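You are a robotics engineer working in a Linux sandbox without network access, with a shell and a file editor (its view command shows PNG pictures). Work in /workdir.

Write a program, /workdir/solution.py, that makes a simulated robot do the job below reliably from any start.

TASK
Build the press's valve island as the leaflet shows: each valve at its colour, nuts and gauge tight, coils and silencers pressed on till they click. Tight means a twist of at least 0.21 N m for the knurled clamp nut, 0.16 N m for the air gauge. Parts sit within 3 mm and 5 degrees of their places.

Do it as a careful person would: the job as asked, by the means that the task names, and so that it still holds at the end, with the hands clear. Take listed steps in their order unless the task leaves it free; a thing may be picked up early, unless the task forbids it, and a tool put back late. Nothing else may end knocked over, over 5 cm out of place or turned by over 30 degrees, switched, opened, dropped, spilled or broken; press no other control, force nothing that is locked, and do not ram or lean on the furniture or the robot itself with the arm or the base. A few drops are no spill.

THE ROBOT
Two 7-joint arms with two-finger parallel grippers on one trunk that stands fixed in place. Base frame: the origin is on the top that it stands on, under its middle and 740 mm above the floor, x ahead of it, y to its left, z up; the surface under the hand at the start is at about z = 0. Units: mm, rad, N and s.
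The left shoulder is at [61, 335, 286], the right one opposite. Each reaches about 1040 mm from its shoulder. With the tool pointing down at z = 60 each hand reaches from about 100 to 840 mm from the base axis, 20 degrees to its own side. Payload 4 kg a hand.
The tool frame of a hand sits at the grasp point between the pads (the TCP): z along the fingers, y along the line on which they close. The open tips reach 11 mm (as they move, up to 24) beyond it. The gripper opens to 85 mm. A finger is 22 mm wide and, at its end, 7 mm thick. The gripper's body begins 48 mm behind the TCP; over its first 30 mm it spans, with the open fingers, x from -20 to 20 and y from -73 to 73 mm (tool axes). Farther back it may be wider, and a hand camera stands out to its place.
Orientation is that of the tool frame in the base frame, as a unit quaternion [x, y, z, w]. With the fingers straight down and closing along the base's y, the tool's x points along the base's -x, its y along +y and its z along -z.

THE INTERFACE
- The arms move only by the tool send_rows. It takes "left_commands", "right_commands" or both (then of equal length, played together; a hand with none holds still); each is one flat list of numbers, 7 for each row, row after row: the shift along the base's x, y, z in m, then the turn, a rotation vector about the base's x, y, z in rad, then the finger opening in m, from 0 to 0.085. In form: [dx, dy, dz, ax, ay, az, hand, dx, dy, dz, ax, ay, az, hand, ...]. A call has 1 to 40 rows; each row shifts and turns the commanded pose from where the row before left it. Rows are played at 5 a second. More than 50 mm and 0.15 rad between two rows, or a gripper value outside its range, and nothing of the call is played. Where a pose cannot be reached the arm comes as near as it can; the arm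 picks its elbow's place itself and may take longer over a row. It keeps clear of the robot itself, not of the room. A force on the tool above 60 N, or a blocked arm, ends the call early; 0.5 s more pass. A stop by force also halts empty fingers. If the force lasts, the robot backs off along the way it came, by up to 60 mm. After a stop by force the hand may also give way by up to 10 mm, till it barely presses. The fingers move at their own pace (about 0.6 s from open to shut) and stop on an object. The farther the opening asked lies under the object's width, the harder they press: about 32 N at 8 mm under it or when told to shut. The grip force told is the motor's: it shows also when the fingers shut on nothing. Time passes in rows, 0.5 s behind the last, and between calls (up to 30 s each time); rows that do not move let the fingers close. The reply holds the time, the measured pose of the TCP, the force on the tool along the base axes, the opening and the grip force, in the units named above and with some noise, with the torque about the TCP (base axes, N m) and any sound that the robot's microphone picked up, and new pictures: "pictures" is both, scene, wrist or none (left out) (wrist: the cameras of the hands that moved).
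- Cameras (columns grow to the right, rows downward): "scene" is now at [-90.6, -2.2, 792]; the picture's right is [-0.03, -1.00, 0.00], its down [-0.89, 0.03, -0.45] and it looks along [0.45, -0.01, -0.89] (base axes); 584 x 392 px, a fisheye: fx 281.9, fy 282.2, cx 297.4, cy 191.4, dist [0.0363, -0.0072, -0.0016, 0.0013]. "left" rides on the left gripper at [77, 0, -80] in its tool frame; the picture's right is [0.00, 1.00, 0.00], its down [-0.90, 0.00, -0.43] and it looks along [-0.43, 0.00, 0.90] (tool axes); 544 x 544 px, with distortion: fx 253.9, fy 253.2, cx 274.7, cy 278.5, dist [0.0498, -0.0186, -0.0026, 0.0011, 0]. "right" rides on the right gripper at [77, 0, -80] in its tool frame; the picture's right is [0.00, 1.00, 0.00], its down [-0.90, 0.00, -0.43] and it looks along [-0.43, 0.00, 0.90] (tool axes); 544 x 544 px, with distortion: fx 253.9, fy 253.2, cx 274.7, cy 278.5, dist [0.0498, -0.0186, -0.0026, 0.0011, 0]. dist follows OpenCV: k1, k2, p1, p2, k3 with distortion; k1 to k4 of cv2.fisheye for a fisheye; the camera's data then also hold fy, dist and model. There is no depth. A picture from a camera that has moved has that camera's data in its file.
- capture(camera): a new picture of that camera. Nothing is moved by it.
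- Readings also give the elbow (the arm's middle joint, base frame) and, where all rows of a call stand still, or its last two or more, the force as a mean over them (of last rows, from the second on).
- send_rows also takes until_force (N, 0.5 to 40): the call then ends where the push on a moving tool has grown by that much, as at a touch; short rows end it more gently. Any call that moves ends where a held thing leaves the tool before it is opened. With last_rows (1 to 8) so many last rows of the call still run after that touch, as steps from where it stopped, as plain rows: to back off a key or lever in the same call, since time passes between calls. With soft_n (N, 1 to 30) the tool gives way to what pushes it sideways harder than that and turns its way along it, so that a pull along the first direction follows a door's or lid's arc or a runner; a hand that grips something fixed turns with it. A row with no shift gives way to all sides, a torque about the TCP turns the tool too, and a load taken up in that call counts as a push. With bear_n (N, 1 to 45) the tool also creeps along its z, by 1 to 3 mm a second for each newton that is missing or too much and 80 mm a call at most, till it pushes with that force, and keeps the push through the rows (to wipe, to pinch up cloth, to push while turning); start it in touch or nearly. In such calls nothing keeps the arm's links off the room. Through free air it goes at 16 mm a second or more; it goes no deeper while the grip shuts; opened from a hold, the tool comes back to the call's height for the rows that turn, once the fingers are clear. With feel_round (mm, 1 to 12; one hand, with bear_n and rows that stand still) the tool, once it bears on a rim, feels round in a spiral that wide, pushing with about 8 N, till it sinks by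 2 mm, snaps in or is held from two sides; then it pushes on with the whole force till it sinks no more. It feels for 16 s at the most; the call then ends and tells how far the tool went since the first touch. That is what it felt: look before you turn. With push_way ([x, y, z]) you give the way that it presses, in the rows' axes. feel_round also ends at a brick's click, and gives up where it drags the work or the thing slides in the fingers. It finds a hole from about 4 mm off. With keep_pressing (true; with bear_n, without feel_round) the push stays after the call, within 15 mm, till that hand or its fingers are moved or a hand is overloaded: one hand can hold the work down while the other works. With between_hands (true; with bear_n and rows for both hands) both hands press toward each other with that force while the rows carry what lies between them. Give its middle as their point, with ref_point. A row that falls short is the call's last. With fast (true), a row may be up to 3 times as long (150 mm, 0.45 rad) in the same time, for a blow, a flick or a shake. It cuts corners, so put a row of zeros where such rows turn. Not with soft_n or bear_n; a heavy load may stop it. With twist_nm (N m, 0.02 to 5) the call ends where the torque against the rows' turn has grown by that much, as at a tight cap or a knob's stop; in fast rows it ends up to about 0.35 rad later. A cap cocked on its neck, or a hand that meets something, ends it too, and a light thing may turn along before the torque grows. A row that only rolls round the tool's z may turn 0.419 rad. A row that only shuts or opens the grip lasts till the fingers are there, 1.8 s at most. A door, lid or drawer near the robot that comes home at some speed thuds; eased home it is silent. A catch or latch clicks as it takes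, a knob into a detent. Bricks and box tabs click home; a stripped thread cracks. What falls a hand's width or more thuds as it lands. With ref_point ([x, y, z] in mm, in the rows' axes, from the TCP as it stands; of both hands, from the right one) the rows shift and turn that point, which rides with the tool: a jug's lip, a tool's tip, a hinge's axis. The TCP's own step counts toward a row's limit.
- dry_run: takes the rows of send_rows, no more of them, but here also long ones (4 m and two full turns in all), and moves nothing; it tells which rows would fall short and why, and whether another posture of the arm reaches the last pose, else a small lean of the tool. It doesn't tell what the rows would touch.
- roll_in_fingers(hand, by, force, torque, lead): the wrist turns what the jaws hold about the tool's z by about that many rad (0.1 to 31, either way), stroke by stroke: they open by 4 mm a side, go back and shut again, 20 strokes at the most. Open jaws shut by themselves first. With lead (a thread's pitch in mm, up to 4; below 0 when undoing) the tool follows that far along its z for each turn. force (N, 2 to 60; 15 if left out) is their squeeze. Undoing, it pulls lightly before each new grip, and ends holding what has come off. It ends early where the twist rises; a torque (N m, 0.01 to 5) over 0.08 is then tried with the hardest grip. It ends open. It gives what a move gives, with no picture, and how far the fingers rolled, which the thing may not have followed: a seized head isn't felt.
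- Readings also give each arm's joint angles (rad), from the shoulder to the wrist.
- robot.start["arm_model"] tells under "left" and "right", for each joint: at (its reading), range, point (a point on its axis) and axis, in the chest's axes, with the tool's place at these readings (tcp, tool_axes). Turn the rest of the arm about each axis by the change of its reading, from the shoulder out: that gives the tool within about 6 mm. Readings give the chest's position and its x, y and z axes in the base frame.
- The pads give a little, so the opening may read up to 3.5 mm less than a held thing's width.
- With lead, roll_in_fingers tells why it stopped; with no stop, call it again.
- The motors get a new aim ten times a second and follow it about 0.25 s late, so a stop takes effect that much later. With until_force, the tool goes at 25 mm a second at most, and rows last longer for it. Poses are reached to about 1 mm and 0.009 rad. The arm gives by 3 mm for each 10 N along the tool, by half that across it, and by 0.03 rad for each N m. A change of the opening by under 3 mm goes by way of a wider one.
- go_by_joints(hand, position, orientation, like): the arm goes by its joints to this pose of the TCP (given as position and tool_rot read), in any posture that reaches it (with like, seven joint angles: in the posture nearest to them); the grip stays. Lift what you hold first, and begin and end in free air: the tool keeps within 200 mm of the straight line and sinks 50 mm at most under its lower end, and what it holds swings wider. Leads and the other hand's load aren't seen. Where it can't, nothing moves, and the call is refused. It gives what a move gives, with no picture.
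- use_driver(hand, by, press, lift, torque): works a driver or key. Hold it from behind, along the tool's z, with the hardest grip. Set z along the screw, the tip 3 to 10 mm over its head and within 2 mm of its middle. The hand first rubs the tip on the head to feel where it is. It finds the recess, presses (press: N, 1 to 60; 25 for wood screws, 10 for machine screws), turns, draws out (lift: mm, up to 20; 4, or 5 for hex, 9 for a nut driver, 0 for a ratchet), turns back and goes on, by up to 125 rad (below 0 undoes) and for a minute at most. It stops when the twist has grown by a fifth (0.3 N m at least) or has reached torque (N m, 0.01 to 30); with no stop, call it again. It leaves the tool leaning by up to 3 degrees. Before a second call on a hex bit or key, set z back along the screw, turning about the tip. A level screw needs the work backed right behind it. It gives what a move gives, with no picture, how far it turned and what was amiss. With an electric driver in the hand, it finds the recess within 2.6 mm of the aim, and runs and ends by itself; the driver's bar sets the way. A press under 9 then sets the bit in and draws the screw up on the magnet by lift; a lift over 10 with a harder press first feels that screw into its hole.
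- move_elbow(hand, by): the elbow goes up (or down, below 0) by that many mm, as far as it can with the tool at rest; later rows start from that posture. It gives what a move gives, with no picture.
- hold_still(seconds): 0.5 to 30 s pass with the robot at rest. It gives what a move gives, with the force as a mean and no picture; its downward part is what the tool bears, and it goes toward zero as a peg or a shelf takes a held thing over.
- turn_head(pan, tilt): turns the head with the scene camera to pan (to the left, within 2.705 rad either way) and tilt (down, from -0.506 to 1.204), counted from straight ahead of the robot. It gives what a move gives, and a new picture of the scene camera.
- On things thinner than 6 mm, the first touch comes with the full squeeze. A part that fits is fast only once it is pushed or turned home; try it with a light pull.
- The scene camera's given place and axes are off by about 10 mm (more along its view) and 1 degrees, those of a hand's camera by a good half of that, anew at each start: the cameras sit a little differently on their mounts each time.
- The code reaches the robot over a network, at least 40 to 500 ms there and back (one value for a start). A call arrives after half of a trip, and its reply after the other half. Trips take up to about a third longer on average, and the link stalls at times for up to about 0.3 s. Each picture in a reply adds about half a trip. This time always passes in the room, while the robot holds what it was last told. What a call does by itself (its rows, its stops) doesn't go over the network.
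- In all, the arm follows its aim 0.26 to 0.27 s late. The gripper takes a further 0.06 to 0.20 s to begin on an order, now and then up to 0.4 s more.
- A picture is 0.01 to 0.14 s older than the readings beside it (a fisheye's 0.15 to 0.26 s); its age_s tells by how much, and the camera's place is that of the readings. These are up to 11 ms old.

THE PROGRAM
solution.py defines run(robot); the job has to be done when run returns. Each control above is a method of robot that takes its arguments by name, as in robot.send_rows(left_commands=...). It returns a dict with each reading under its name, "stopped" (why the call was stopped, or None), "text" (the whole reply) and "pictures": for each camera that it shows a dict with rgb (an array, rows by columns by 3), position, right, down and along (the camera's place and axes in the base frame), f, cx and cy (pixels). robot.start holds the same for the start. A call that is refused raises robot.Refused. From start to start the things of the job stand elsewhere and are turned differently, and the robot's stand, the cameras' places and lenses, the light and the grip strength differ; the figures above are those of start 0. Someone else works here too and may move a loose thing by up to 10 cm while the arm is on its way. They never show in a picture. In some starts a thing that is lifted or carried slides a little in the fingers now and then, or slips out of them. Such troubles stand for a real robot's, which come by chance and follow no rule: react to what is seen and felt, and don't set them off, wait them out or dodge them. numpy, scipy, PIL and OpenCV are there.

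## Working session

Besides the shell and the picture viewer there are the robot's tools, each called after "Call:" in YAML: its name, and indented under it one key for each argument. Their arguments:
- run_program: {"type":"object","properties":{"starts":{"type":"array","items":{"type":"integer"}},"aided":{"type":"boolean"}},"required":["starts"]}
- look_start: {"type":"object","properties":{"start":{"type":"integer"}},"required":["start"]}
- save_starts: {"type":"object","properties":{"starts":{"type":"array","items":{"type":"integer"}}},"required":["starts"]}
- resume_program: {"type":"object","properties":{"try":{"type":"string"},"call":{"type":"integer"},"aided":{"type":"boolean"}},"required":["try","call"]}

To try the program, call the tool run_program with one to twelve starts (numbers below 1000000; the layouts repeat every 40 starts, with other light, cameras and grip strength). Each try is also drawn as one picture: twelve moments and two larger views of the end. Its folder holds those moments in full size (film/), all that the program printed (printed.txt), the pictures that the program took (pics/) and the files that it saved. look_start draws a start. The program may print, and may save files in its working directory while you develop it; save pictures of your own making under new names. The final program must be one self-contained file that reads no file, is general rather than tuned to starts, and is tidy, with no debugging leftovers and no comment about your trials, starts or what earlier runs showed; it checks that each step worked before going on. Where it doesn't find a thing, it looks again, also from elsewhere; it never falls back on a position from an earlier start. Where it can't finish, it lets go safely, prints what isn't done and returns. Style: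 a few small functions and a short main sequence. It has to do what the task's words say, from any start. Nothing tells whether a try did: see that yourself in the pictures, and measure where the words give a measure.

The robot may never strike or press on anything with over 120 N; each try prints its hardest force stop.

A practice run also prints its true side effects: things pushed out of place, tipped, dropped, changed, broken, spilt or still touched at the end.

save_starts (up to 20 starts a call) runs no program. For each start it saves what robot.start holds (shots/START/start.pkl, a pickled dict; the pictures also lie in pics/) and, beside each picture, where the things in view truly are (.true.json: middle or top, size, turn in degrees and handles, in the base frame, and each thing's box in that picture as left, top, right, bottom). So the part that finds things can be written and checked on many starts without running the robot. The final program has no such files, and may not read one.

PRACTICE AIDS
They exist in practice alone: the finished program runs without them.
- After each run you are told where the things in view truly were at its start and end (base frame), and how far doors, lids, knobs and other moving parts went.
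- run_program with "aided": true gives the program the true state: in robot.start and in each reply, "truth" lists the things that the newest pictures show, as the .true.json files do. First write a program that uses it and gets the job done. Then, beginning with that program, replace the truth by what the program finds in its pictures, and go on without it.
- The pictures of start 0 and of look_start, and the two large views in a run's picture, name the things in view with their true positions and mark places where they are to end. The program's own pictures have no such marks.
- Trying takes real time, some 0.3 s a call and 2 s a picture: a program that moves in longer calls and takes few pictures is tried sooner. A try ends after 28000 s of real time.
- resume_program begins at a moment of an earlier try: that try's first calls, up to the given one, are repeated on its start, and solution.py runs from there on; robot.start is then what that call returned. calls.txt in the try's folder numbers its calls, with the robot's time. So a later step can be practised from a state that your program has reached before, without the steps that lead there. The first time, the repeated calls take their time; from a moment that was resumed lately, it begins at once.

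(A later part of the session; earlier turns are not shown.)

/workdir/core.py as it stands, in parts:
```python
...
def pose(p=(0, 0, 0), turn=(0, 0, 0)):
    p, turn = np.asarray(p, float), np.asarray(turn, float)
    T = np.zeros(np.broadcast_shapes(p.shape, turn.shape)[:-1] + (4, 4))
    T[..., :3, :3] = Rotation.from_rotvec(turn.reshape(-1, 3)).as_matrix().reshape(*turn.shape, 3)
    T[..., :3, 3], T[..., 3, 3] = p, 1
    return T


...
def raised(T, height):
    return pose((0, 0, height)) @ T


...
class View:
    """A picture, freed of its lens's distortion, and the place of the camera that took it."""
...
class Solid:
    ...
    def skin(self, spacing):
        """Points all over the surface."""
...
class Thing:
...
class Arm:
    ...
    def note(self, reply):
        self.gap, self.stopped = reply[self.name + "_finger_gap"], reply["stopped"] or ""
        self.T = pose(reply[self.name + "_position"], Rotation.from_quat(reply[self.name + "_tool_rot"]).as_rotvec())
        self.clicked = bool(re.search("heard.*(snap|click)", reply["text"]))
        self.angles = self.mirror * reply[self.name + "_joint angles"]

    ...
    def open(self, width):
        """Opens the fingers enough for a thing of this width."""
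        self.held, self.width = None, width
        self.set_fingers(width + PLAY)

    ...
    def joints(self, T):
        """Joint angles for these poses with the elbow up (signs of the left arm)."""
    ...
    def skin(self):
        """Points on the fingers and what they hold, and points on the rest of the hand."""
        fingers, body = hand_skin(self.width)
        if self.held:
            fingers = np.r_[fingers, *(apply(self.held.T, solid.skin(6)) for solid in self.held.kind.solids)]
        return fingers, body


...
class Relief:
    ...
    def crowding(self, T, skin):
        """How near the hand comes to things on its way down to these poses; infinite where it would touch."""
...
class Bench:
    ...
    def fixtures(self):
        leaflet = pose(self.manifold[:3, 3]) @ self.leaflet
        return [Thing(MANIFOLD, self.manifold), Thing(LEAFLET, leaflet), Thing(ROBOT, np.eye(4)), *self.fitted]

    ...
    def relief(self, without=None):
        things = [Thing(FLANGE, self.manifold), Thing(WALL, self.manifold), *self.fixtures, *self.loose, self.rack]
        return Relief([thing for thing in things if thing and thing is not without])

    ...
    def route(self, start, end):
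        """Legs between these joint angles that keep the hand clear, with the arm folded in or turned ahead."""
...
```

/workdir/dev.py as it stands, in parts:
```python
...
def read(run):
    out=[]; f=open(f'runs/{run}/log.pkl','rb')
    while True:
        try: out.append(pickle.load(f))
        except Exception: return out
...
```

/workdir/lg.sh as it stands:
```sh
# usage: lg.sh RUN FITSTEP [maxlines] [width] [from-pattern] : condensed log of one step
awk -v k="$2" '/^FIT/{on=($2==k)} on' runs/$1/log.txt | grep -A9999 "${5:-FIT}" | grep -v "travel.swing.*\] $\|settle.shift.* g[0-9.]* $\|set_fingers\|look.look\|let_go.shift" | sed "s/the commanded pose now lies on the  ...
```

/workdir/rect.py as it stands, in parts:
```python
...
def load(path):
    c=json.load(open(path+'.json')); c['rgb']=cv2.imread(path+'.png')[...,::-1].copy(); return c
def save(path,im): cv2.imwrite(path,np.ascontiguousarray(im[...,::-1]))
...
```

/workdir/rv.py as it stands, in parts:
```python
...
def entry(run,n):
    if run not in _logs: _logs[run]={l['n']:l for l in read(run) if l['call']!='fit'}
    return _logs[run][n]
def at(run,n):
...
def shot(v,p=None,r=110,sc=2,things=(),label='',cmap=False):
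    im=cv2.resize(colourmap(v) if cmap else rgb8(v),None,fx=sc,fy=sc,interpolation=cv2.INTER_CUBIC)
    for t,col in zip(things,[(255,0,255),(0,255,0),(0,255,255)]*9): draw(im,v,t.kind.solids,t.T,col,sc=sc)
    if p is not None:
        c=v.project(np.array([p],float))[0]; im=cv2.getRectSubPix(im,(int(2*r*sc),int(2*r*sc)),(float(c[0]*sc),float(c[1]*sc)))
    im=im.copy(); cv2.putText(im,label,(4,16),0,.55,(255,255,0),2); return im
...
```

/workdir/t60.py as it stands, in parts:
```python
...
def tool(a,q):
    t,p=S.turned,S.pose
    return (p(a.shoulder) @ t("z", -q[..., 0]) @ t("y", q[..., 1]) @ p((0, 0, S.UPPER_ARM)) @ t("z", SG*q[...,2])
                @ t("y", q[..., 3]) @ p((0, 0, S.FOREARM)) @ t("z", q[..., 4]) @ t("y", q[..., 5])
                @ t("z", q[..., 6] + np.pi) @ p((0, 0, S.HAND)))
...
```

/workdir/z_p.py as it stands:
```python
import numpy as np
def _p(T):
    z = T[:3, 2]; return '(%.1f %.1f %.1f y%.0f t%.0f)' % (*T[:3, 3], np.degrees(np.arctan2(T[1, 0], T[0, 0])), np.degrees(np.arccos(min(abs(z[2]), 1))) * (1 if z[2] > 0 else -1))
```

```bash
cd /workdir; for r in 113 114 153; do sh lg.sh 032_start$r 10 90 200 | grep -v "^ seen\|^ plan"; done
```

```text
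FIT 10 clamp nut call 265 t 758
 exam (477.9 -221.2 0.1 y0 t0) q0.99 moved [0.2, 0.1, 0.0]
   #274 780s l rise.shift n5  (475.1 -223.6 153.4 y-150 t-15) F[0, -1, -1] g27.2 
 held (260.8 99.6 125.2 y90 t0) q1.00 in hand [3.0, -0.0, 23.2]
   #280 792s l push_home.shift n13 until=4 (262.3 97.9 121.7 y-60 t-15) F[-3, -1, 0] g27.2 TOUCH
 held (260.7 100.6 91.5 y90 t0) q1.00 in hand [3.1, -0.1, 23.2]
   #284 797s l rise.shift n1  (263.8 94.7 151.7 y-60 t-15) F[0, 0, 0] g38.4 
 onseat [0.0, 0.0, 7.4]
TROUBLE Failed it does not sit right
   #292 845s l screw_home.screw n0 by=10.0  (260.9 100.1 116.8 y72 t-0) F[0, 0, 0] g42.1 q[-0.1, 0.9, -1.5, 2.2, 1.0, 1.1, 3.0] ['fingers rolled: 10.001', 'strokes: 4']
   #293 846s l screw.lift_elbow n0 by=300 (260.9 100.1 116.8 y72 t-0) F[0, 0, 0] g42.1 q[-0.1, 0.8, -1.4, 2.2, 1.0, 1.1, 3.1] ['left hand out of reach, approached as far as the arm can: row 1']
   #294 902s l screw_home.screw n0 by=10.0  (261.0 99.9 115.7 y-140 t-0) F[0, 0, 0] g42.1 q[0.2, 0.4, -0.8, 2.2, 0.5, 0.7, 1.1] ['fingers rolled: 10.001', 'strokes: 5']
   #295 904s l screw.lift_elbow n0 by=300 (261.0 99.8 115.7 y-140 t-0) F[0, -1, 0] g42.1 q[0.6, 0.3, -0.3, 2.2, 0.2, 0.6, 1.4] ['left hand out of reach, approached as far as the arm can: row 1']
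   #296 951s l screw_home.screw n0 by=10.0  (261.2 99.7 113.8 y-173 t-1) F[0, 0, -1] g42.1 q[0.1, 0.5, -1.0, 2.2, 0.7, 0.8, 1.5] ['fingers rolled: 10.001', 'strokes: 5']
   #297 953s l screw.lift_elbow n0 by=300 (261.2 99.7 113.8 y-173 t-1) F[0, 0, 0] g42.1 q[0.5, 0.4, -0.5, 2.2, 0.3, 0.6, 1.8] ['left hand out of reach, approached as far as the arm can: row 1']
   #299 961s l screw_home.screw n0 by=1.1615991236107488  (260.9 100.3 113.2 y120 t-0) F[0, -1, 0] g42.1 q[0.1, 0.5, -1.0, 2.2, 0.7, 0.7, 2.6] ['fingers rolled: 1.169', 'strokes: 2']
   #300 963s l screw.lift_elbow n0 by=300 (260.9 100.3 113.3 y120 t-0) F[0, 0, 0] g42.1 q[0.5, 0.4, -0.4, 2.2, 0.3, 0.6, 3.0] ['left hand out of reach, approached as far as the arm can: row 1']
   #302 966s l rise.shift n2  (260.9 98.6 149.2 y120 t-0) F[0, 0, 0] g37.5 
   #303 969s l unwind.shift n13  (260.7 99.4 150.0 y-152 t-0) F[0, 1, 1] g37.5 
 onseat [0.0, 0.0, 2.2]
TROUBLE Failed it does not sit right
   #309 1010s l screw_home.screw n0 by=7.436037177792198  (260.8 100.1 113.2 y145 t-0) F[0, 0, 0] g41.7 q[0.0, 0.6, -1.2, 2.2, 0.8, 0.8, 2.0] ['fingers rolled: 7.435', 'strokes: 4']
   #310 1012s l screw.lift_elbow n0 by=300 (260.7 100.1 113.4 y145 t-0) F[1, 0, 1] g41.7 q[0.4, 0.4, -0.6, 2.2, 0.4, 0.6, 2.5] ['left hand out of reach, approached as far as the arm can: row 1']
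   #312 1015s l rise.shift n2  (261.1 101.3 149.9 y144 t-0) F[0, 0, 1] g37.6 
   #313 1018s l unwind.shift n11  (260.3 100.5 149.6 y-141 t-1) F[0, 0, 0] g37.6 
 onseat [0.0, 0.0, 0.3]
FIT 10 clamp nut call 292 t 952
 exam (446.6 -329.0 0.1 y0 t0) q0.96 moved [0.2, -0.1, 0.0]
   #306 997s r rise.shift n5  (446.7 -329.0 152.6 y30 t-0) F[0, -1, 0] g27.2 
 held (261.3 149.5 124.8 y15 t0) q0.98 in hand [-0.0, 0.1, 20.1]
   #312 1010s r push_home.shift n14 until=4 (260.6 149.5 118.7 y45 t-0) F[0, 0, 1] g27.2 TOUCH
 held (260.7 149.5 91.6 y15 t0) q1.00 in hand [-0.1, 0.1, 20.1]
   #314 1059s r screw_home.screw n0 by=10.0  (261.3 149.9 116.5 y12 t-1) F[0, 0, 0] g41.3 q[1.2, 0.7, 0.0, 1.5, -0.0, 1.0, -0.9] ['fingers rolled: 10.001', 'strokes: 5']
   #316 1107s r screw_home.screw n0 by=10.0  (261.1 149.7 115.8 y-21 t-1) F[0, 0, -1] g41.3 q[1.3, 0.7, 0.1, 1.5, -0.1, 0.9, -1.4] ['fingers rolled: 10.001', 'strokes: 5']
   #318 1156s r screw_home.screw n0 by=10.0  (261.0 149.8 113.0 y-54 t-0) F[0, 0, -1] g41.3 q[1.3, 0.7, 0.3, 1.5, -0.2, 1.0, -1.9] ['fingers rolled: 10.001', 'strokes: 5']
   #319 1163s r screw_home.screw n0 by=1.1615991236107488  (260.6 149.8 112.8 y-121 t-0) F[0, 0, 0] g41.3 q[1.5, 0.7, 0.6, 1.5, -0.5, 1.0, -2.9] ['fingers rolled: 1.169', 'strokes: 2']
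   #321 1166s r rise.shift n2  (261.6 148.3 149.8 y-121 t-0) F[0, 0, 1] g38.3 
   #322 1170s r unwind.shift n13  (261.3 150.3 149.5 y-37 t-0) F[0, 0, 0] g38.3 
 onseat [0.0, 0.0, 2.6]
TROUBLE Failed it does not sit right
   #330 1212s r screw_home.screw n0 by=6.433193137329519  (260.7 149.9 113.0 y-39 t-1) F[0, 0, 1] g41.4 q[1.3, 0.7, 0.2, 1.5, -0.2, 0.9, -1.7] ['fingers rolled: 6.44', 'strokes: 4']
   #333 1216s r rise.shift n2  (261.5 149.2 149.4 y-39 t-0) F[0, 0, 0] g38.4 
   #334 1219s r unwind.shift n8  (261.4 149.6 148.7 y10 t-0) F[0, 0, 0] g38.4 
 onseat [0.0, 0.0, 0.6]
FIT 10 clamp nut call 280 t 794
 exam (575.5 -242.3 0.1 y0 t0) q0.97 moved [0.0, -0.1, 0.0]
   #290 827s r rise.shift n5  (574.0 -245.8 153.4 y-90 t-15) F[0, 0, -1] g27.4 
 held (260.9 100.2 125.3 y150 t0) q1.00 in hand [2.5, 0.0, 22.3]
   #298 842s r push_home.shift n14 until=4 (262.8 102.8 121.1 y60 t-15) F[0, 0, 0] g27.4 TOUCH
 held (261.1 99.9 91.8 y150 t0) q1.00 in hand [2.6, 0.0, 22.4]
   #302 847s r rise.shift n1  (264.3 106.3 152.4 y60 t-15) F[-1, -1, 0] g38.2 
 onseat [0.0, 0.0, 7.2]
TROUBLE Failed it does not sit right
   #309 903s r screw_home.screw n0 by=10.0  (261.2 100.3 116.7 y12 t-0) F[-1, 0, 0] g42.3 q[1.2, 0.6, 0.0, 1.7, -0.0, 0.9, -0.9] ['fingers rolled: 10.001', 'strokes: 5']
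   #310 950s r screw_home.screw n0 by=10.0  (261.1 99.9 114.3 y-21 t-1) F[0, 0, 0] g42.3 q[1.2, 0.6, 0.1, 1.7, -0.1, 0.9, -1.4] ['fingers rolled: 10.001', 'strokes: 5']
   #312 997s r screw_home.screw n0 by=10.0  (260.8 100.3 114.3 y-54 t-1) F[0, 1, -1] g42.3 q[1.3, 0.6, 0.3, 1.7, -0.2, 0.9, -1.9] ['fingers rolled: 10.001', 'strokes: 5']
   #314 1005s r screw_home.screw n0 by=1.1615991236107488  (261.3 100.3 112.5 y-121 t-0) F[0, 0, 0] g42.3 q[1.5, 0.7, 0.6, 1.7, -0.4, 0.9, -2.8] ['fingers rolled: 1.169', 'strokes: 2']
   #316 1007s r rise.shift n2  (261.2 99.8 149.4 y-121 t-0) F[0, 0, 0] g38.0 
   #317 1010s r unwind.shift n12  (261.5 99.8 150.2 y-38 t-0) F[0, 0, 1] g38.0 
 onseat [0.0, 0.0, 0.8]
```

```bash
cd /workdir; ls runs/032_start122 runs/032_start122/film; grep -n "leant\|touch" runs/03*/log.txt runs/02[6-9]*/log.txt| grep -i "leant" | sed 's/the commanded pose.*got//' | cut -c1-220; grep -n "#511\|#521\|#537\|#548\|#51[09] \|#50[5-9]" runs/032_start122/log.txt | cut -c1-260; sed -n 509,513p runs/032_start122/calls.txt | cut -c1-400; grep -n "def hand_skin" -B22 -A22 src/*.py | cut -d- -f3- | cut -c1-150
```

```text
runs/032_start122:
calls.txt
film
film.png
log.pkl
log.txt
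pics
printed.txt
solution.py

runs/032_start122/film:
00_0s.png
01_60s.png
02_112s.png
03_187s.png
04_266s.png
05_473s.png
06_660s.png
07_963s.png
08_1136s.png
09_1459s.png
10_1710s.png
11_2058s.png
runs/032_start122/log.txt:777:   #558 2007s l settle.shift n25 until=5 (380.2 -169.3 29.2 y-164 t-45) F[0, 0, 0] g25.9 ['the left forearm leant on something, up to 4 N']
700:   #505 1804s l open.set_fingers n3  (175.9 649.6 339.6 y-20 t-0) F[-1, 0, 0] g85.2 
701:   #506 1807s l travel.swing n0  (534.3 393.2 263.7 y-85 t-0) F[0, 0, -1] g85.2 q[-0.1, 0.4, -0.0, 1.4, 0.0, 1.3, 1.6] 
702:   #507 1810s l travel.swing n0  (400.2 -151.4 139.5 y-150 t-0) F[0, 0, 0] g85.2 q[0.9, 0.8, -0.0, 1.2, 0.0, 1.2, 1.6] 
703:   #508 1812s l look.look n2  (400.8 -150.9 139.5 y-150 t-0) F[0, -1, 0] g85.2  PIC
706:   #509 1818s l open.set_fingers n3  (400.8 -150.9 139.4 y-150 t-0) F[0, 0, 1] g26.7 
707:   #510 1821s l travel.swing n0  (379.3 -169.5 150.2 y-164 t-45) F[-1, 0, 0] g26.7 q[0.7, 1.2, 0.0, 0.7, -0.6, 1.8, 2.2] 
708:   #511 1824s l settle.shift n25 until=5 (379.6 -169.8 110.8 y-164 t-45) F[0, 0, 0] g26.7 the commanded pose now lies on the row's line, as far along as the tool got
720:   #519 1848s r open.set_fingers n3  (368.3 -227.6 139.8 y105 t-0) F[0, 0, 1] g25.4 
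722:   #521 1856s r settle.shift n25 until=5 (379.1 -170.6 122.2 y16 t-44) F[0, -1, -1] g25.4 the commanded pose now lies on the row's line, as far along as the tool got
748:   #537 1931s l settle.shift n25 until=5 (379.2 -170.0 94.8 y16 t-44) F[0, 0, 0] g26.0 the commanded pose now lies on the row's line, as far along as the tool got
763:   #548 1970s r settle.shift n25 until=5 (378.7 -169.4 86.9 y16 t-44) F[0, 0, 1] g25.7 the commanded pose now lies on the row's line, as far along as the tool got
509 1817.9 s send_rows
510 1820.8 s go_by_joints
511 1823.6 s send_rows
512 1824.8 s send_rows
513 1829.1 s go_by_joints


def fingertip(gap):
    """How far the fingertips reach beyond the TCP at this opening."""
    return np.sqrt(57.15 ** 2 - (gap / 2 - 4.9) ** 2) - 32


def finger_solids(gap):
    """The gripper as its own camera sees it, in the tool's frame."""
    tip, solids = fingertip(gap), [box(44, 76, -100, -52)]
    for side in (-1, 1):
        y = side * gap / 2
        solids += [box(24, 15, tip - 39, tip + 1, at=(0, y + side * 7)),
                   Solid(box(40, 72, -90, -90, at=(0, side * 40)).low,
                         box(36, 36, tip - 39, tip - 39, at=(0, y + side * 17)).low)]
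    return solids


PLAY = 10.0


@cache
src/d_models.py:66:def hand_skin(width):
    """Points on the fingers, swept from this width to PLAY more, and points on the rest of the hand."""
    tip, wide = fingertip(width), width + PLAY
    fingers = [box(22, PLAY / 2 + thick, tip - to, tip - since, at=(0, side * (width / 2 + PLAY / 4 + thick / 2)))
               for side in (-1, 1) for thick, since, to in ((7.5, 0, 6), (13, 6, 40))]
    body = [box(32, wide + 60, tip - 58, tip - 42), box(34, 132, -92, tip - 58), box(92, 76, -160, -85, at=(-9, 0)),
            box(96, 84, -175, -82, at=(48, 0)), rod(92, -340, -160)]
    return np.concatenate([s.skin(5) for s in fingers]), np.concatenate([s.skin(17) for s in body])


@dataclass(eq=False)
class Hold:
    """A way to pinch a thing: along which of its axes, at what height and over what width.

    The fingertips go at most deepest beyond a point that lies short of the thing's axis, and so far along its x."""
    axis: str
    height: float
    width: float
    deepest: float = 12
    short: float = 0
    along: float = 0

    def __post_init__(self):
```

```bash
cd /workdir; cat > t67.py <<'E'
from rv import *
run='032_start122'
for n in (511,521,537,548,558):
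    l=entry(run,n); print(n,l['r']['stopped'], [x for x in l['r']['text'].split('\n') if 'elbow' in x or 'joint' in x])
for n in range(503,512):
    if entry(run,n)['state']:
        b,v=at(run,n); print(n,b.manifold[:3,3], b.fixtures[1].T.round(2))
E
python3 t67.py; grep -n "def locate_leaflet" -A40 src/c_cal.py
```

```text
511 stopped in row 10 (left hand): the force on the tool changed by as much as was asked; the commanded pose now lies on the row's line, as far along as the tool got ['left_joint angles: [0.696, 1.206, 0.01, 0.707, -0.632, 1.714, 2.246]', 'left_elbow: [365.5, 83.2, 436.2]', 'right_joint angles: [-1.138, 0.072, 0.099, 1.679, -0.01, 1.391, 1.581]', 'right_elbow: [67.2, -360.9, 704.8]', "left joints allow a turn about the tool's z of: [0.873, -5.411]"]
521 stopped in row 8 (right hand): the force on the tool changed by as much as was asked; the commanded pose now lies on the row's line, as far along as the tool got ['left_joint angles: [-1.171, 0.072, 0.061, 1.677, -0.003, 1.391, 1.578]', 'left_elbow: [65.6, 359.2, 706.2]', 'right_joint angles: [0.389, 0.904, 0.005, 1.367, -0.086, 1.642, -0.086]', 'right_elbow: [369.1, -208.4, 543.5]', "right joints allow a turn about the tool's z of: [3.665, -4.014]"]
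537 stopped in row 14 (left hand): the force on the tool changed by as much as was asked; the commanded pose now lies on the row's line, as far along as the tool got ['left_joint angles: [0.686, 1.222, -0.033, 0.721, -0.592, 1.674, -0.894]', 'left_elbow: [369.5, 84.8, 429.4]', 'right_joint angles: [-1.136, 0.072, 0.096, 1.679, -0.003, 1.391, 1.571]', 'right_elbow: [67.1, -359.4, 703.3]', "left joints allow a turn about the tool's z of: [4.363, -2.269]"]
548 stopped in row 15 (right hand): the force on the tool changed by as much as was asked; the commanded pose now lies on the row's line, as far along as the tool got ['left_joint angles: [-1.141, 0.073, 0.094, 1.677, -0.009, 1.395, 1.574]', 'left_elbow: [67.0, 362.4, 705.1]', 'right_joint angles: [0.394, 0.963, 0.005, 1.377, -0.086, 1.576, -0.082]', 'right_elbow: [380.9, -200.7, 525.8]', "right joints allow a turn about the tool's z of: [3.665, -4.189]"]
558 None ['left_joint angles: [0.702, 1.328, 0.038, 0.702, -0.654, 1.63, 2.32]', 'left_elbow: [373.4, 70.3, 387.1]', 'right_joint angles: [-1.145, 0.073, 0.086, 1.679, -0.003, 1.393, 1.576]', 'right_elbow: [68.4, -362.3, 706.7]', "left joints allow a turn about the tool's z of: [0.873, -5.411]"]
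508 [274.6  -0.1   0. ] [[  1.    0.    0.  559.6]
 [ -0.    1.    0.  -60.1]
 [  0.    0.    1.    0. ]
 [  0.    0.    0.    1. ]]
32:def locate_leaflet(view, manifold):
33-    """Pose of the standing leaflet, by the lower edge of its front."""
34-    near = np.repeat(manifold[:2, 3], 2) + (150, 400, -300, 300)
35-    return locate_bright(view, 0, near, (0, 20, -210, 210), (-18, 18, -240, 240))
36-
37-
38-def see_ports(view, manifold, reach):
39-    """The manifold's air ports that a picture shows clearly, each with its pixel."""
40-    points = level_grid(np.arange(-20 - reach, 20 + reach, 0.5), np.arange(-70 - reach, 70 + reach, 0.5), TOP)
41-    offsets = level_grid(np.arange(-20, 20.1, 0.5), np.arange(-70, 70.1, 0.5), TOP)
42-    image, matches = view.sample(view.grey, apply(manifold, points)), []
43-    for scale in ((0.95, 0.95, 1), (1, 1, 1), (1.05, 1.05, 1)):
44-        template = norm(offsets[:, :, None] - PORTS * scale, axis=-1).min(-1).clip(2, 4.5)
45-        matches.append((*best_match(image, template), scale))
46-    quality, i, j, scale = max(matches, key=lambda match: match[0])
47-    around = level_grid(np.arange(-6, 6.1, 0.25), np.arange(-6, 6.1, 0.25), 0)
48-    r = norm(around, axis=-1)
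49-    eye = (inv(manifold) @ view.T)[:3, 3]
50-    ports, pixels = [], []
51-    for port in PORTS[PORTS[:, 0] * eye[0] < 1.5 * eye[2]]:
52-        centre = port * scale + points[i, j] * (1, 1, 0)
53-        for _ in range(6):
54-            patch = view.sample(view.grey, apply(manifold, centre + around))
55-            light, dark = np.median(patch[(r > 4.5) & (r < 6)]), patch[r < 1.5].mean()
56-            depth = (light - patch) / max(light - dark, 1)
57-            weight = np.clip(depth - 0.3, 0, 0.6) * (r < 4.8)
58-            centre = centre + np.tensordot(weight, around, 2) / (weight.sum() + 1e-9)
59-        if quality > 0.4 and dark < 0.65 * light and depth[(r > 4.3) & (r < 4.9)].max() < 0.4:
60-            ports.append(port)
61-            pixels.append(view.project(apply(manifold, centre))[0])
62-    return [(view, np.array(ports), np.array(pixels))] if len(ports) >= 5 else []
63-
64-
65-def adjust(sightings, manifold):
66-    """The manifold's pose and the camera's mounting error that best explain the ports seen, and the misfit."""
67-    def moved(x):
68-        return manifold @ pose((x[0], x[1], 0), (0, 0, x[2]))
69-
70-    def errors(x):
71-        misses = [view.remount(x[3:]).project(apply(moved(x), ports)) - pixels for view, ports, pixels in sightings]
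72-        return np.r_[np.concatenate(misses).ravel() / 0.2, x / np.repeat((100, 6, 0.012), 3)]
```

```bash
cd /workdir; cat runs/032_start122/printed.txt | cut -c1-600; python3 -c "
from rv import *
import cv2
a=cv2.imread('runs/032_start122/film/11_2058s.png');b=cv2.imread('runs/032_start122/film/00_0s.png');print(a.shape);cv2.imwrite('pics/m.png',np.hstack([b,a]))
for n in (510,511,521,537,548,558):
    l=entry('032_start122',n); print(n,l['r']['left_torque'],l['r']['right_torque'], l['r']['left_tool_rot'])
"
```

```text
The valve island is built.
18 fitted ['0:#55 it slipped out of the fingers', '0:#67 no hand can get there', '0:#98 it does not sit right', '2:#135 it slipped out of the fingers', '2:#147 it slipped out of the fingers', '8:#264 it slipped out of the fingers', '11:#342 it has been moved', '11:#374 it does not sit right', '15:#462 it slipped out of the fingers', '17:#511 the hand met something', '17:#521 the hand met something', '17:#537 the hand met something']
sim 2058 s, real 1877 s, cpu 141 s, calls 577
(400, 640, 3)
510 [0.01, 0.0, 0.02] [0.0, 0.01, -0.01] [-0.129, 0.915, -0.053, -0.378]
511 [-0.05, -0.02, -0.03] [0.01, -0.05, -0.02] [-0.126, 0.916, -0.051, -0.378]
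521 [0.0, -0.02, -0.01] [0.0, -0.02, 0.01] [0.985, -0.172, 0.0, -0.001]
537 [0.04, -0.01, 0.01] [0.03, -0.01, -0.01] [0.917, 0.126, -0.374, 0.052]
548 [0.0, 0.02, 0.0] [0.02, -0.05, 0.02] [0.986, -0.168, 0.001, 0.002]
558 [0.01, 0.0, -0.02] [-0.04, 0.0, -0.02] [-0.128, 0.915, -0.051, -0.38]
```

View /workdir/pics/m.png

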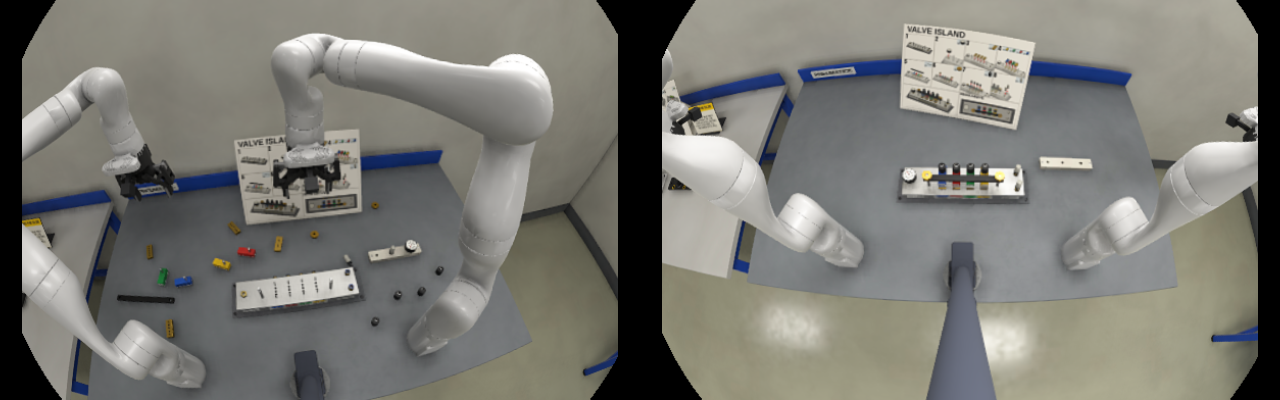

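```bash
cd /workdir; python3 - <<'E'
import json,glob
for f in sorted(glob.glob('shots/*/pics/*scene*.true.json'))[:3]:
    d=json.load(open(f)); d=d if isinstance(d,list) else d.get('things',d)
    print(f,[t for t in d if 'eaf' in str(t) or 'heet' in str(t) or 'card' in str(t)], [t['name'] for t in d] if isinstance(d,list) else d.keys())
E
cat > t68.py <<'E'
from rv import *
import glob
ims=[]
for run in sys.argv[1:]:
    L=[l for l in read(run) if l['call']=='turn_head'][0]
    st=[l for l in read(run) if l['call']=='fit'][0]['state']
    v=S.View(L['r']['pictures']['scene']); T=S.pose(st['manifold'][:3,3])@st['leaflet']
    print(T[:3,3]-st['manifold'][:3,3], st['manifold'][:3,3], np.degrees(np.arctan2(T[1,0],T[0,0])))
    ims.append(shot(v,T[:3,3]+(0,0,100),90,3,[S.Thing(S.LEAFLET,T)],run))
save('pics/m.png',mont(ims,2))
E
python3 t68.py 032_start122 032_start123 032_start58 032_start127
```

```text
shots/0/pics/000_scene.true.json [] ['throttle plate', 'blue valve', 'throttle plate', 'red valve', 'throttle plate', 'green valve', 'throttle plate', 'yellow valve', 'black clamp bar', 'black coil', 'black coil', 'knurled clamp nut', 'white silencer', 'knurled clamp nut', 'white silencer', 'air gauge']
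shots/1/pics/000_scene.true.json [] ['throttle plate', 'blue valve', 'throttle plate', 'red valve', 'throttle plate', 'green valve', 'throttle plate', 'yellow valve', 'black clamp bar', 'black coil', 'black coil', 'black coil', 'black coil', 'knurled clamp nut', 'white silencer', 'knurled clamp nut']
shots/10/pics/000_scene.true.json [] ['throttle plate', 'blue valve', 'throttle plate', 'red valve', 'throttle plate', 'green valve', 'throttle plate', 'yellow valve', 'black clamp bar', 'black coil', 'black coil', 'black coil', 'black coil', 'knurled clamp nut', 'white silencer', 'knurled clamp nut']
[285. -60.   0.] [274.6  -0.1   0. ] -2.0
[267. -15.   0.] [274.8   0.2   0. ] 2.0
[282.  45.   0.] [274.9  99.9   0. ] 1.0
[291.   3.   0.] [274.9   0.6   0. ] 2.0
```

View /workdir/pics/m.png

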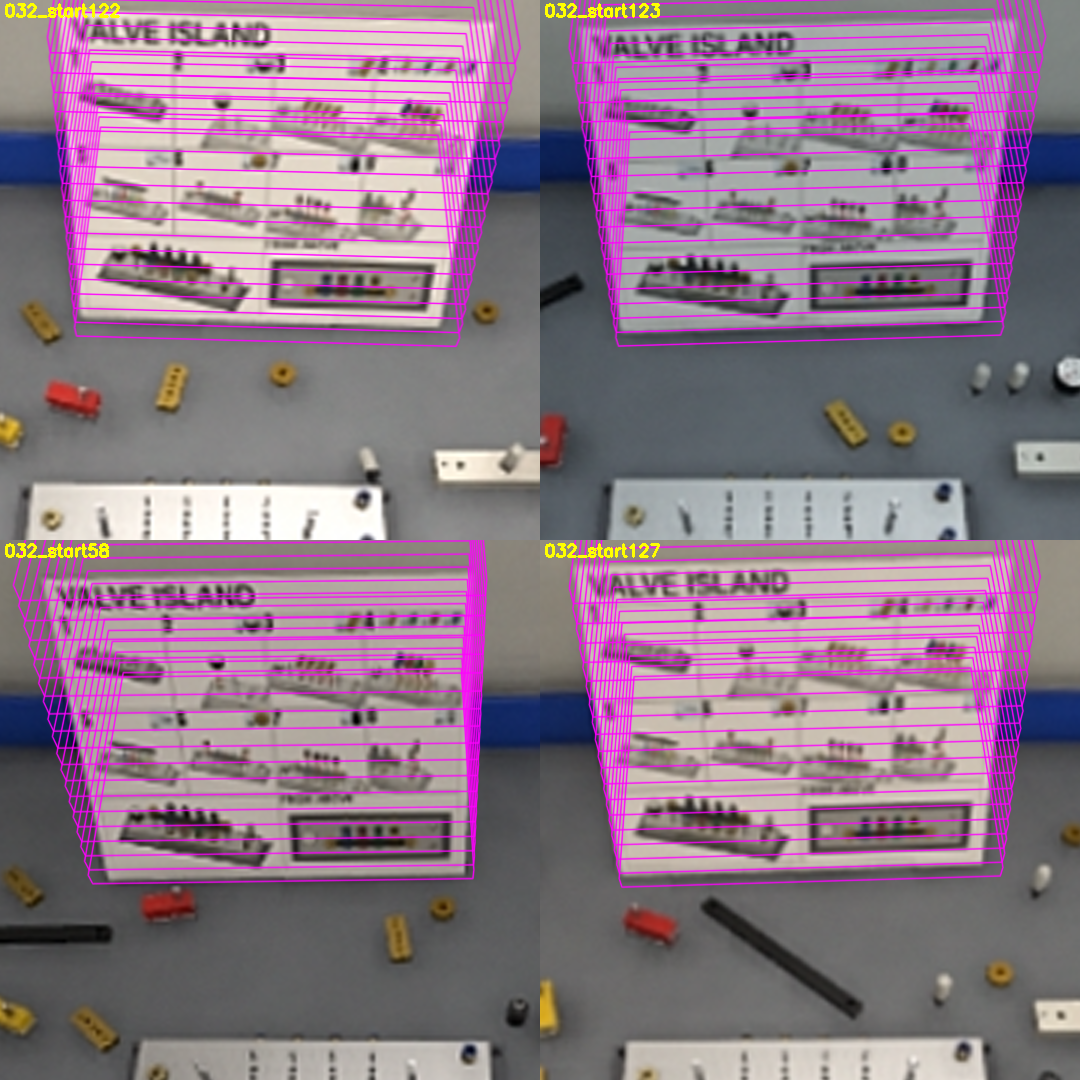

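```bash
cd /workdir; python3 -c "
import cv2,glob,numpy as np
f=sorted(glob.glob('runs/032_start122/film/*.png'))
ims=[cv2.putText(cv2.imread(x)[0:260,130:530].copy(),x.split('/')[-1],(5,250),0,.5,(0,255,255),1) for x in f]
cv2.imwrite('pics/m.png',np.vstack([np.hstack(ims[i:i+3]) for i in range(0,12,3)]))
"
```

```text
(no output)
```

View /workdir/pics/m.png

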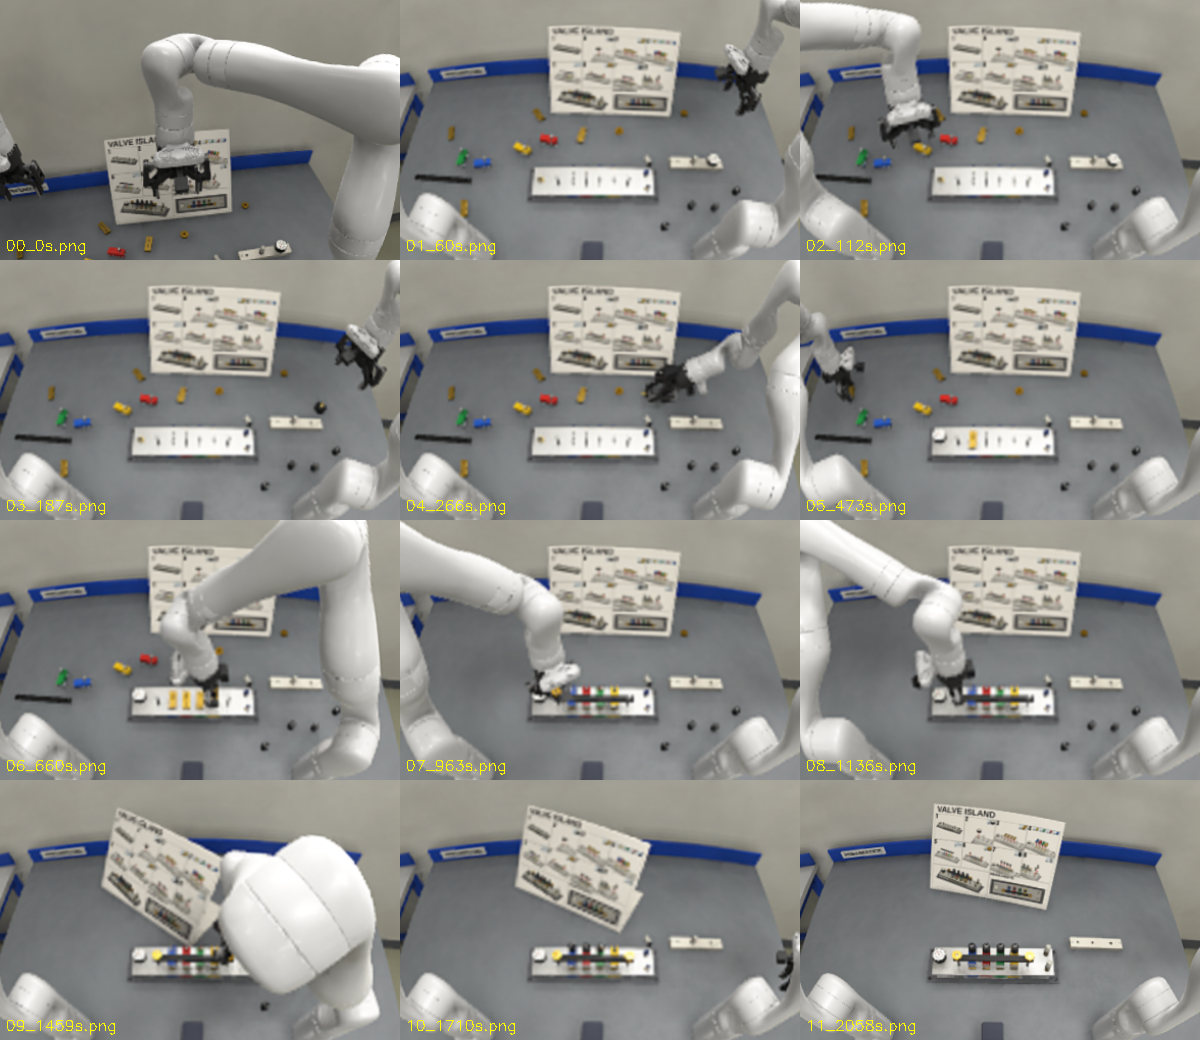

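```bash
cd /workdir; awk '/^FIT/{on=($2==11)} on' runs/032_start122/log.txt | head -75 | cut -c1-190
```

```text
FIT 11 clamp nut call 334 t 1145
 plan clamp nut (566.2 -325.5 0.1 y0 t0) q0.96 right w 28 (564.5 -328.5 29.5 y-120 t-15)
   #335 1147s l travel.lift_elbow n0 by=300 (261.0 99.5 149.0 y-167 t-0) F[0, 0, -1] g38.5 q[0.6, 0.3, -0.3, 2.2, 0.1, 0.7, 1.9] ['left hand out of reach, approached as far as the arm can: r
   #336 1150s l travel.swing n0  (392.8 392.8 237.7 y-93 t-0) F[0, 0, 0] g38.5 q[-0.2, 0.2, 0.0, 1.9, -0.0, 1.1, 1.8] 
   #337 1154s l travel.swing n0  (175.6 650.0 340.3 y-20 t-0) F[0, 1, 0] g38.5 q[-1.2, 0.1, 0.1, 1.7, -0.0, 1.4, 1.6] 
   #338 1156s r open.set_fingers n3  (176.3 -649.9 340.1 y19 t-0) F[0, 0, -1] g38.5 
   #339 1166s r travel.swing n0  (564.2 -328.0 151.4 y-120 t-15) F[0, 0, 0] g38.5 q[-0.1, 0.6, 0.0, 1.7, -0.4, 0.8, -1.7] 
   #340 1167s r look.look n2  (564.2 -328.1 151.4 y-120 t-15) F[0, 0, 0] g38.5  PIC
 seen nut 566,-325 t0 q0.98
 plan clamp nut (566.2 -325.9 0.1 y0 t0) q0.98 right w 28 (564.5 -328.9 29.5 y-120 t-15)
   #341 1174s r settle.shift n25 until=5 (564.2 -328.8 29.1 y-121 t-15) F[0, 0, -1] g38.5 
   #342 1175s r look.look n2  (564.5 -328.9 29.5 y-120 t-15) F[0, 0, 0] g38.5  PIC
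 exam (566.2 -325.9 0.1 y0 t0) q0.00 moved [-0.0, -0.0, 0.0]
TROUBLE Blocked it has been moved
   #343 1177s r rise.shift n5  (564.7 -328.9 151.5 y-120 t-15) F[0, 0, 0] g38.5 
 plan clamp nut (566.2 -325.9 0.1 y0 t0) q0.98 right w 28 (566.2 -329.4 29.5 y-90 t-15)
   #344 1180s r travel.swing n0  (565.9 -329.6 151.2 y-90 t-15) F[0, 0, 0] g38.5 q[-0.2, 0.6, 0.0, 1.5, -0.3, 1.0, -1.3] 
   #345 1181s r look.look n2  (565.9 -329.5 151.2 y-90 t-15) F[0, 0, 1] g38.5  PIC
 seen nut 651,-300 t0 q0.99
 plan clamp nut (651.2 -300.1 0.1 y0 t0) q0.99 right w 28 (651.2 -312.8 30.7 y-90 t-30)
   #346 1184s r open.set_fingers n3  (565.9 -329.5 151.1 y-90 t-15) F[0, 1, -1] g84.9 
   #347 1197s r travel.swing n0  (528.3 -384.9 294.0 y138 t-6) F[0, -1, -1] g84.9 q[-0.2, 0.4, 0.0, 1.4, -0.1, 1.4, 2.6] 
   #348 1199s r travel.swing n0  (688.9 -367.6 149.9 y136 t-15) F[0, 1, 0] g84.9 q[-0.2, 0.9, -0.0, 0.9, -0.3, 1.3, 2.6] 
   #349 1200s r look.look n2  (688.8 -367.5 150.8 y136 t-15) F[1, 1, 0] g84.9  PIC
 seen nut 652,-299 t0 q1.00
 plan clamp nut (652.0 -299.8 0.1 y0 t0) q1.00 right w 28 (652.0 -312.5 30.7 y-90 t-30)
   #350 1203s r open.set_fingers n3  (688.8 -367.4 150.7 y136 t-15) F[1, 0, -1] g38.1 
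   #351 1204s r travel.swing n0  (616.2 -376.8 232.3 y137 t-11) F[0, 0, 0] g38.1 q[-0.2, 0.7, -0.0, 1.2, -0.2, 1.4, 2.6] 
   #352 1216s r travel.swing n0  (585.5 -339.5 223.9 y-85 t-21) F[0, 0, 0] g38.1 q[-0.2, 0.6, 0.0, 1.3, -0.4, 1.3, -1.1] 
   #353 1218s r travel.swing n0  (651.9 -312.2 151.5 y-90 t-30) F[0, 0, 0] g38.1 q[-0.2, 0.9, -0.0, 1.1, -0.5, 1.3, -1.2] 
   #354 1223s r settle.shift n25 until=5 (651.9 -312.3 31.6 y-90 t-30) F[0, 0, 0] g38.1 
   #355 1224s r look.look n2  (653.0 -312.6 31.5 y-90 t-30) F[0, 0, 0] g38.1  PIC
 exam (651.9 -300.0 0.1 y0 t0) q0.95 moved [-0.1, -0.2, 0.0]
   #356 1226s r settle.shift n1 until=5 (651.2 -312.2 30.6 y-90 t-30) F[0, 0, 0] g38.1 
   #357 1228s r grip.set_fingers n3  (651.3 -312.5 30.8 y-90 t-30) F[0, 0, 1] g27.4 
   #358 1230s r rise.shift n5  (651.0 -312.3 155.8 y-90 t-30) F[0, 0, -1] g27.4 
   #359 1234s r travel.swing n0  (269.1 -90.8 155.6 y45 t-30) F[1, 0, 0] g27.4 q[0.8, 0.6, -0.0, 1.7, -0.0, 1.4, -0.0] 
   #360 1235s r look.look n2  (269.2 -90.9 155.4 y45 t-30) F[0, 0, -1] g27.4  PIC
 held (260.4 -99.5 125.0 y135 t0) q0.95 in hand [1.0, -0.0, 26.4]
   #361 1237s r settle.shift n5 until=5 (268.9 -91.9 131.9 y45 t-30) F[0, 0, 0] g27.4 
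   #362 1238s r settle.shift n1 until=5 (270.3 -90.9 131.2 y45 t-30) F[0, 0, 0] g27.4 
   #363 1239s r settle.shift n1 until=5 (269.4 -92.0 131.8 y45 t-30) F[0, 0, 0] g27.4 
   #364 1240s r settle.shift n1 until=5 (269.4 -90.8 130.2 y45 t-30) F[0, 0, -1] g27.4 
   #365 1241s r settle.shift n1 until=5 (269.2 -91.3 131.7 y45 t-30) F[0, -1, -1] g27.4 
   #366 1244s r push_home.shift n13 until=4 (270.1 -91.2 122.3 y45 t-30) F[0, -1, 0] g27.4 the commanded pose now lies on the row's line, as far along as the tool got
   #367 1245s r look.look n2  (270.1 -91.3 122.3 y45 t-30) F[1, 2, -2] g27.4  PIC
 held (261.4 -99.8 91.8 y135 t0) q0.98 in hand [1.0, 0.0, 26.5]
   #368 1247s r open.set_fingers n3  (268.9 -92.3 122.1 y45 t-30) F[0, -1, 0] g38.6 
   #369 1248s r let_go.shift n2  (274.6 -86.6 135.6 y45 t-30) F[1, 0, 0] g38.6 
   #370 1249s r rise.shift n1  (274.2 -86.8 151.6 y45 t-30) F[0, 0, 0] g38.6 
   #371 1250s r let_go.shift n2  (280.2 -81.1 164.1 y45 t-30) F[0, 0, 0] g38.6 
   #372 1252s r open.set_fingers n3  (280.0 -81.5 164.1 y45 t-30) F[1, -1, 0] g85.0 
   #373 1255s r travel.swing n0  (251.6 -103.0 160.6 y15 t-0) F[0, -1, 0] g85.0 q[0.9, 0.2, 0.0, 2.2, -0.0, 0.8, -0.6] 
   #374 1256s r look.look n2  (251.7 -102.9 160.6 y15 t-0) F[0, 0, 0] g85.0  PIC
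 onseat [0.0, 0.0, 6.6]
TROUBLE Failed it does not sit right
   #375 1258s r open.set_fingers n3  (251.7 -102.9 160.6 y15 t-0) F[0, 0, 0] g38.0 
   #376 1260s r settle.shift n1  (259.8 -99.7 149.7 y15 t-0) F[0, 0, 0] g38.0 
   #377 1262s r settle.shift n7 until=5 (261.0 -100.7 117.4 y15 t-0) F[0, 0, 0] g38.0 
   #378 1264s r grip.set_fingers n3  (260.9 -100.2 117.8 y15 t-0) F[0, 2, 0] g26.5 
   #379 1312s r screw_home.screw n0 by=10.0 force=15 torqu=0.3 lead=1.25 (261.5 -100.2 116.6 y-18 t-0) F[-1, 0, 0] g41.7 q[1.4, 0.4, 0.7, 2.3, -0.4, 0.7, -0.7] ['fingers rolled: 10.001', 'st
   #380 1314s r screw.lift_elbow n0 by=300 (261.1 -100.1 116.5 y-18 t-0) F[1, 1, 0] g41.7 q[1.3, 0.3, 0.5, 2.2, -0.3, 0.6, -0.8] ['right hand out of reach, approached as far as the arm can: 
   #381 1363s r screw_home.screw n0 by=10.0 force=15 torqu=0.3 lead=1.25 (261.6 -100.6 114.3 y-51 t-1) F[0, 0, 0] g41.7 q[1.6, 0.4, 0.9, 2.3, -0.5, 0.7, -1.1] ['fingers rolled: 10.001', 'str
   #382 1365s r screw.lift_elbow n0 by=300 (261.5 -100.6 114.1 y-51 t-0) F[0, -1, 0] g41.7 q[1.2, 0.3, 0.5, 2.2, -0.3, 0.6, -1.4] ['right hand out of reach, approached as far as the arm can:
   #383 1366s r settle.shift n1 until=5 (260.2 -99.8 113.9 y-51 t-0) F[0, 0, 0] g41.7 
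   #384 1414s r screw_home.screw n0 by=10.0 force=15 torqu=0.3 lead=1.25 (261.1 -100.1 111.7 y-83 t-1) F[0, 0, 1] g41.7 q[1.5, 0.4, 0.8, 2.3, -0.5, 0.7, -1.8] ['fingers rolled: 10.001', 'str
   #385 1415s r screw.lift_elbow n0 by=300 (261.1 -100.1 111.8 y-83 t-1) F[0, 0, 0] g41.1 q[1.4, 0.4, 0.7, 2.2, -0.4, 0.6, -1.9] ['right hand out of reach, approached as far as the arm can: 
   #386 1459s r screw_home.screw n0 by=10.0 force=15 torqu=0.3 lead=1.25 (261.3 -100.0 109.5 y-132 t-1) F[0, 1, 0] g41.1 q[1.7, 0.6, 1.3, 2.3, -0.8, 0.9, -2.2] the twist at the wrist rose to
   #387 1460s r open.set_fingers n3  (261.3 -100.0 109.4 y-132 t-1) F[0, 1, 0] g38.5 
   #388 1462s r rise.shift n2  (261.5 -101.0 150.4 y-132 t-1) F[0, -1, 0] g38.5 
   #389 1464s r unwind.shift n10  (261.4 -99.5 149.8 y-65 t-1) F[0, 0, 0] g38.5 
   #390 1466s r look.look n2  (261.4 -99.6 149.8 y-66 t-1) F[0, 0, 0] g38.5  PIC
 onseat [0.0, 0.0, -0.5]
```

```bash
cd /workdir; cat > t69.py <<'E'
from rv import *
from z_p import _p
run='032_start122'
b,v=at(run,360); a=b.arm
goal=a.T.copy(); a.note(entry(run,358)['r'])
start,end=a.joints(np.array([a.T,goal]))
print(start.round(2),end.round(2),a.angles.round(2))
legs=b.route(start,end); print(len(legs))
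path=S.raised(a.tool(np.concatenate([np.linspace(*l,40) for l in legs])),-8)
c=b.relief().crowding(path,a.skin())
for T,x in list(zip(path,c))[:24]: print(_p(T),x)
E
python3 t69.py; cat t60.py
```

```text
[0.2 0.9 0.  1.1 0.5 1.3 1.1] [-0.8  0.6  0.   1.7  0.   1.4  0. ] [0.2 0.9 0.  1.1 0.5 1.3 1.2]
1
(651.0 -312.3 147.8 y-90 t-30) inf
(643.6 -298.3 146.5 y-87 t-29) inf
(635.8 -284.7 145.3 y-83 t-29) inf
(627.6 -271.5 144.1 y-80 t-28) inf
(619.1 -258.7 143.0 y-76 t-28) inf
(610.4 -246.4 142.0 y-73 t-27) inf
(601.3 -234.5 141.1 y-70 t-27) inf
(592.0 -223.1 140.2 y-66 t-27) inf
(582.5 -212.1 139.4 y-63 t-26) inf
(572.7 -201.6 138.6 y-59 t-26) inf
(562.7 -191.6 137.9 y-56 t-26) inf
(552.5 -182.0 137.3 y-52 t-25) inf
(542.2 -172.9 136.8 y-49 t-25) inf
(531.7 -164.2 136.3 y-46 t-25) inf
(521.2 -156.1 135.9 y-42 t-25) inf
(510.5 -148.4 135.6 y-39 t-25) inf
(499.7 -141.2 135.3 y-35 t-25) inf
(488.8 -134.4 135.1 y-32 t-24) 0.3
(478.0 -128.1 135.0 y-29 t-24) 0.0
(467.1 -122.3 135.0 y-25 t-24) 0.0
(456.1 -116.9 135.0 y-22 t-24) 0.0
(445.2 -112.0 135.0 y-18 t-24) 0.0
(434.4 -107.5 135.2 y-15 t-25) 0.0
(423.5 -103.5 135.4 y-11 t-25) 0.0
"sag of joint moves from the real posture against the planned one"
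from rv import *
import glob,pickle,os
np.set_printoptions(precision=2)
def tool(a,q):
    t,p=S.turned,S.pose
    return (p(a.shoulder) @ t("z", -q[..., 0]) @ t("y", q[..., 1]) @ p((0, 0, S.UPPER_ARM)) @ t("z", SG*q[...,2])
                @ t("y", q[..., 3]) @ p((0, 0, S.FOREARM)) @ t("z", q[..., 4]) @ t("y", q[..., 5])
                @ t("z", q[..., 6] + np.pi) @ p((0, 0, S.HAND)))
b=fakebench(S); rows=[]
if not os.path.exists('t60.pkl'):
    for d in sorted(glob.glob('runs/031_*')):
        run=d[5:]; prev=None
        for l in read(run):
            if l['call']=='fit': continue
            l['r'].pop('pictures',None)
            if l['call']=='go_by_joints' and prev: rows.append((run,l['n'],l['kw'],prev['r'],l['r'],prev['stack']))
            prev=l
    pickle.dump(rows,open('t60.pkl','wb'))
rows=pickle.load(open('t60.pkl','rb')); print(len(rows))
for SG in (1,-1):
    e=[]
    for run,n,kw,r0,r1,st in rows:
        a=b.arms[kw['hand']=='right']; sg=np.resize([a.side,1],7); q0=np.array(r0[a.name+'_joint angles'])*sg
        if abs(q0[2])>0.5: e.append(tool(a,q0)[:3,3]-r0[a.name+'_position'])
    print(SG,len(e),np.abs(e).max(0),np.abs(e).mean(0))
    if np.abs(e).max()<60: good=SG
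SG=good; out=[]
for run,n,kw,r0,r1,st in rows:
    a=b.arms[kw['hand']=='right']; sg=np.resize([a.side,1],7); q0=np.array(r0[a.name+'_joint angles'])*sg; q1=np.array(kw['like'])*sg
    a.note(r0); m0=a.joints(a.T)
    P=tool(a,np.linspace(q0,q1,30)); M=tool(a,np.linspace(m0,q1,30))
    P[:,:3,3]+=np.linspace(1,0,30)[:,None]*(a.T[:3,3]-P[0,:3,3])
    out.append(((M[:,2,3]-P[:,2,3]).max(),P[:,2,3].min()-min(a.T[2,3],kw['position'][2]),np.linalg.norm((M-P)[:,:2,3],axis=1).max(),q0[2],abs(q0-m0)[6],run,n,a.T[2,3]))
out.sort(key=lambda o:-o[0])
for o in out[:12]: print('below plan %.0f, dip %.0f, aside %.0f, q2 %.2f dq6 %.1f %s #%d z%.0f'%o)
q2=np.array([abs(o[3]) for o in out]); s=np.array([o[0] for o in out])
for lo,hi in ((0,.2),(.2,.4),(.4,.6),(.6,.9),(.9,1.3),(1.3,3)):
    m=(q2>=lo)&(q2<hi); print(lo,hi,m.sum(),s[m].max(initial=0).round(),s[m].mean().round())
```

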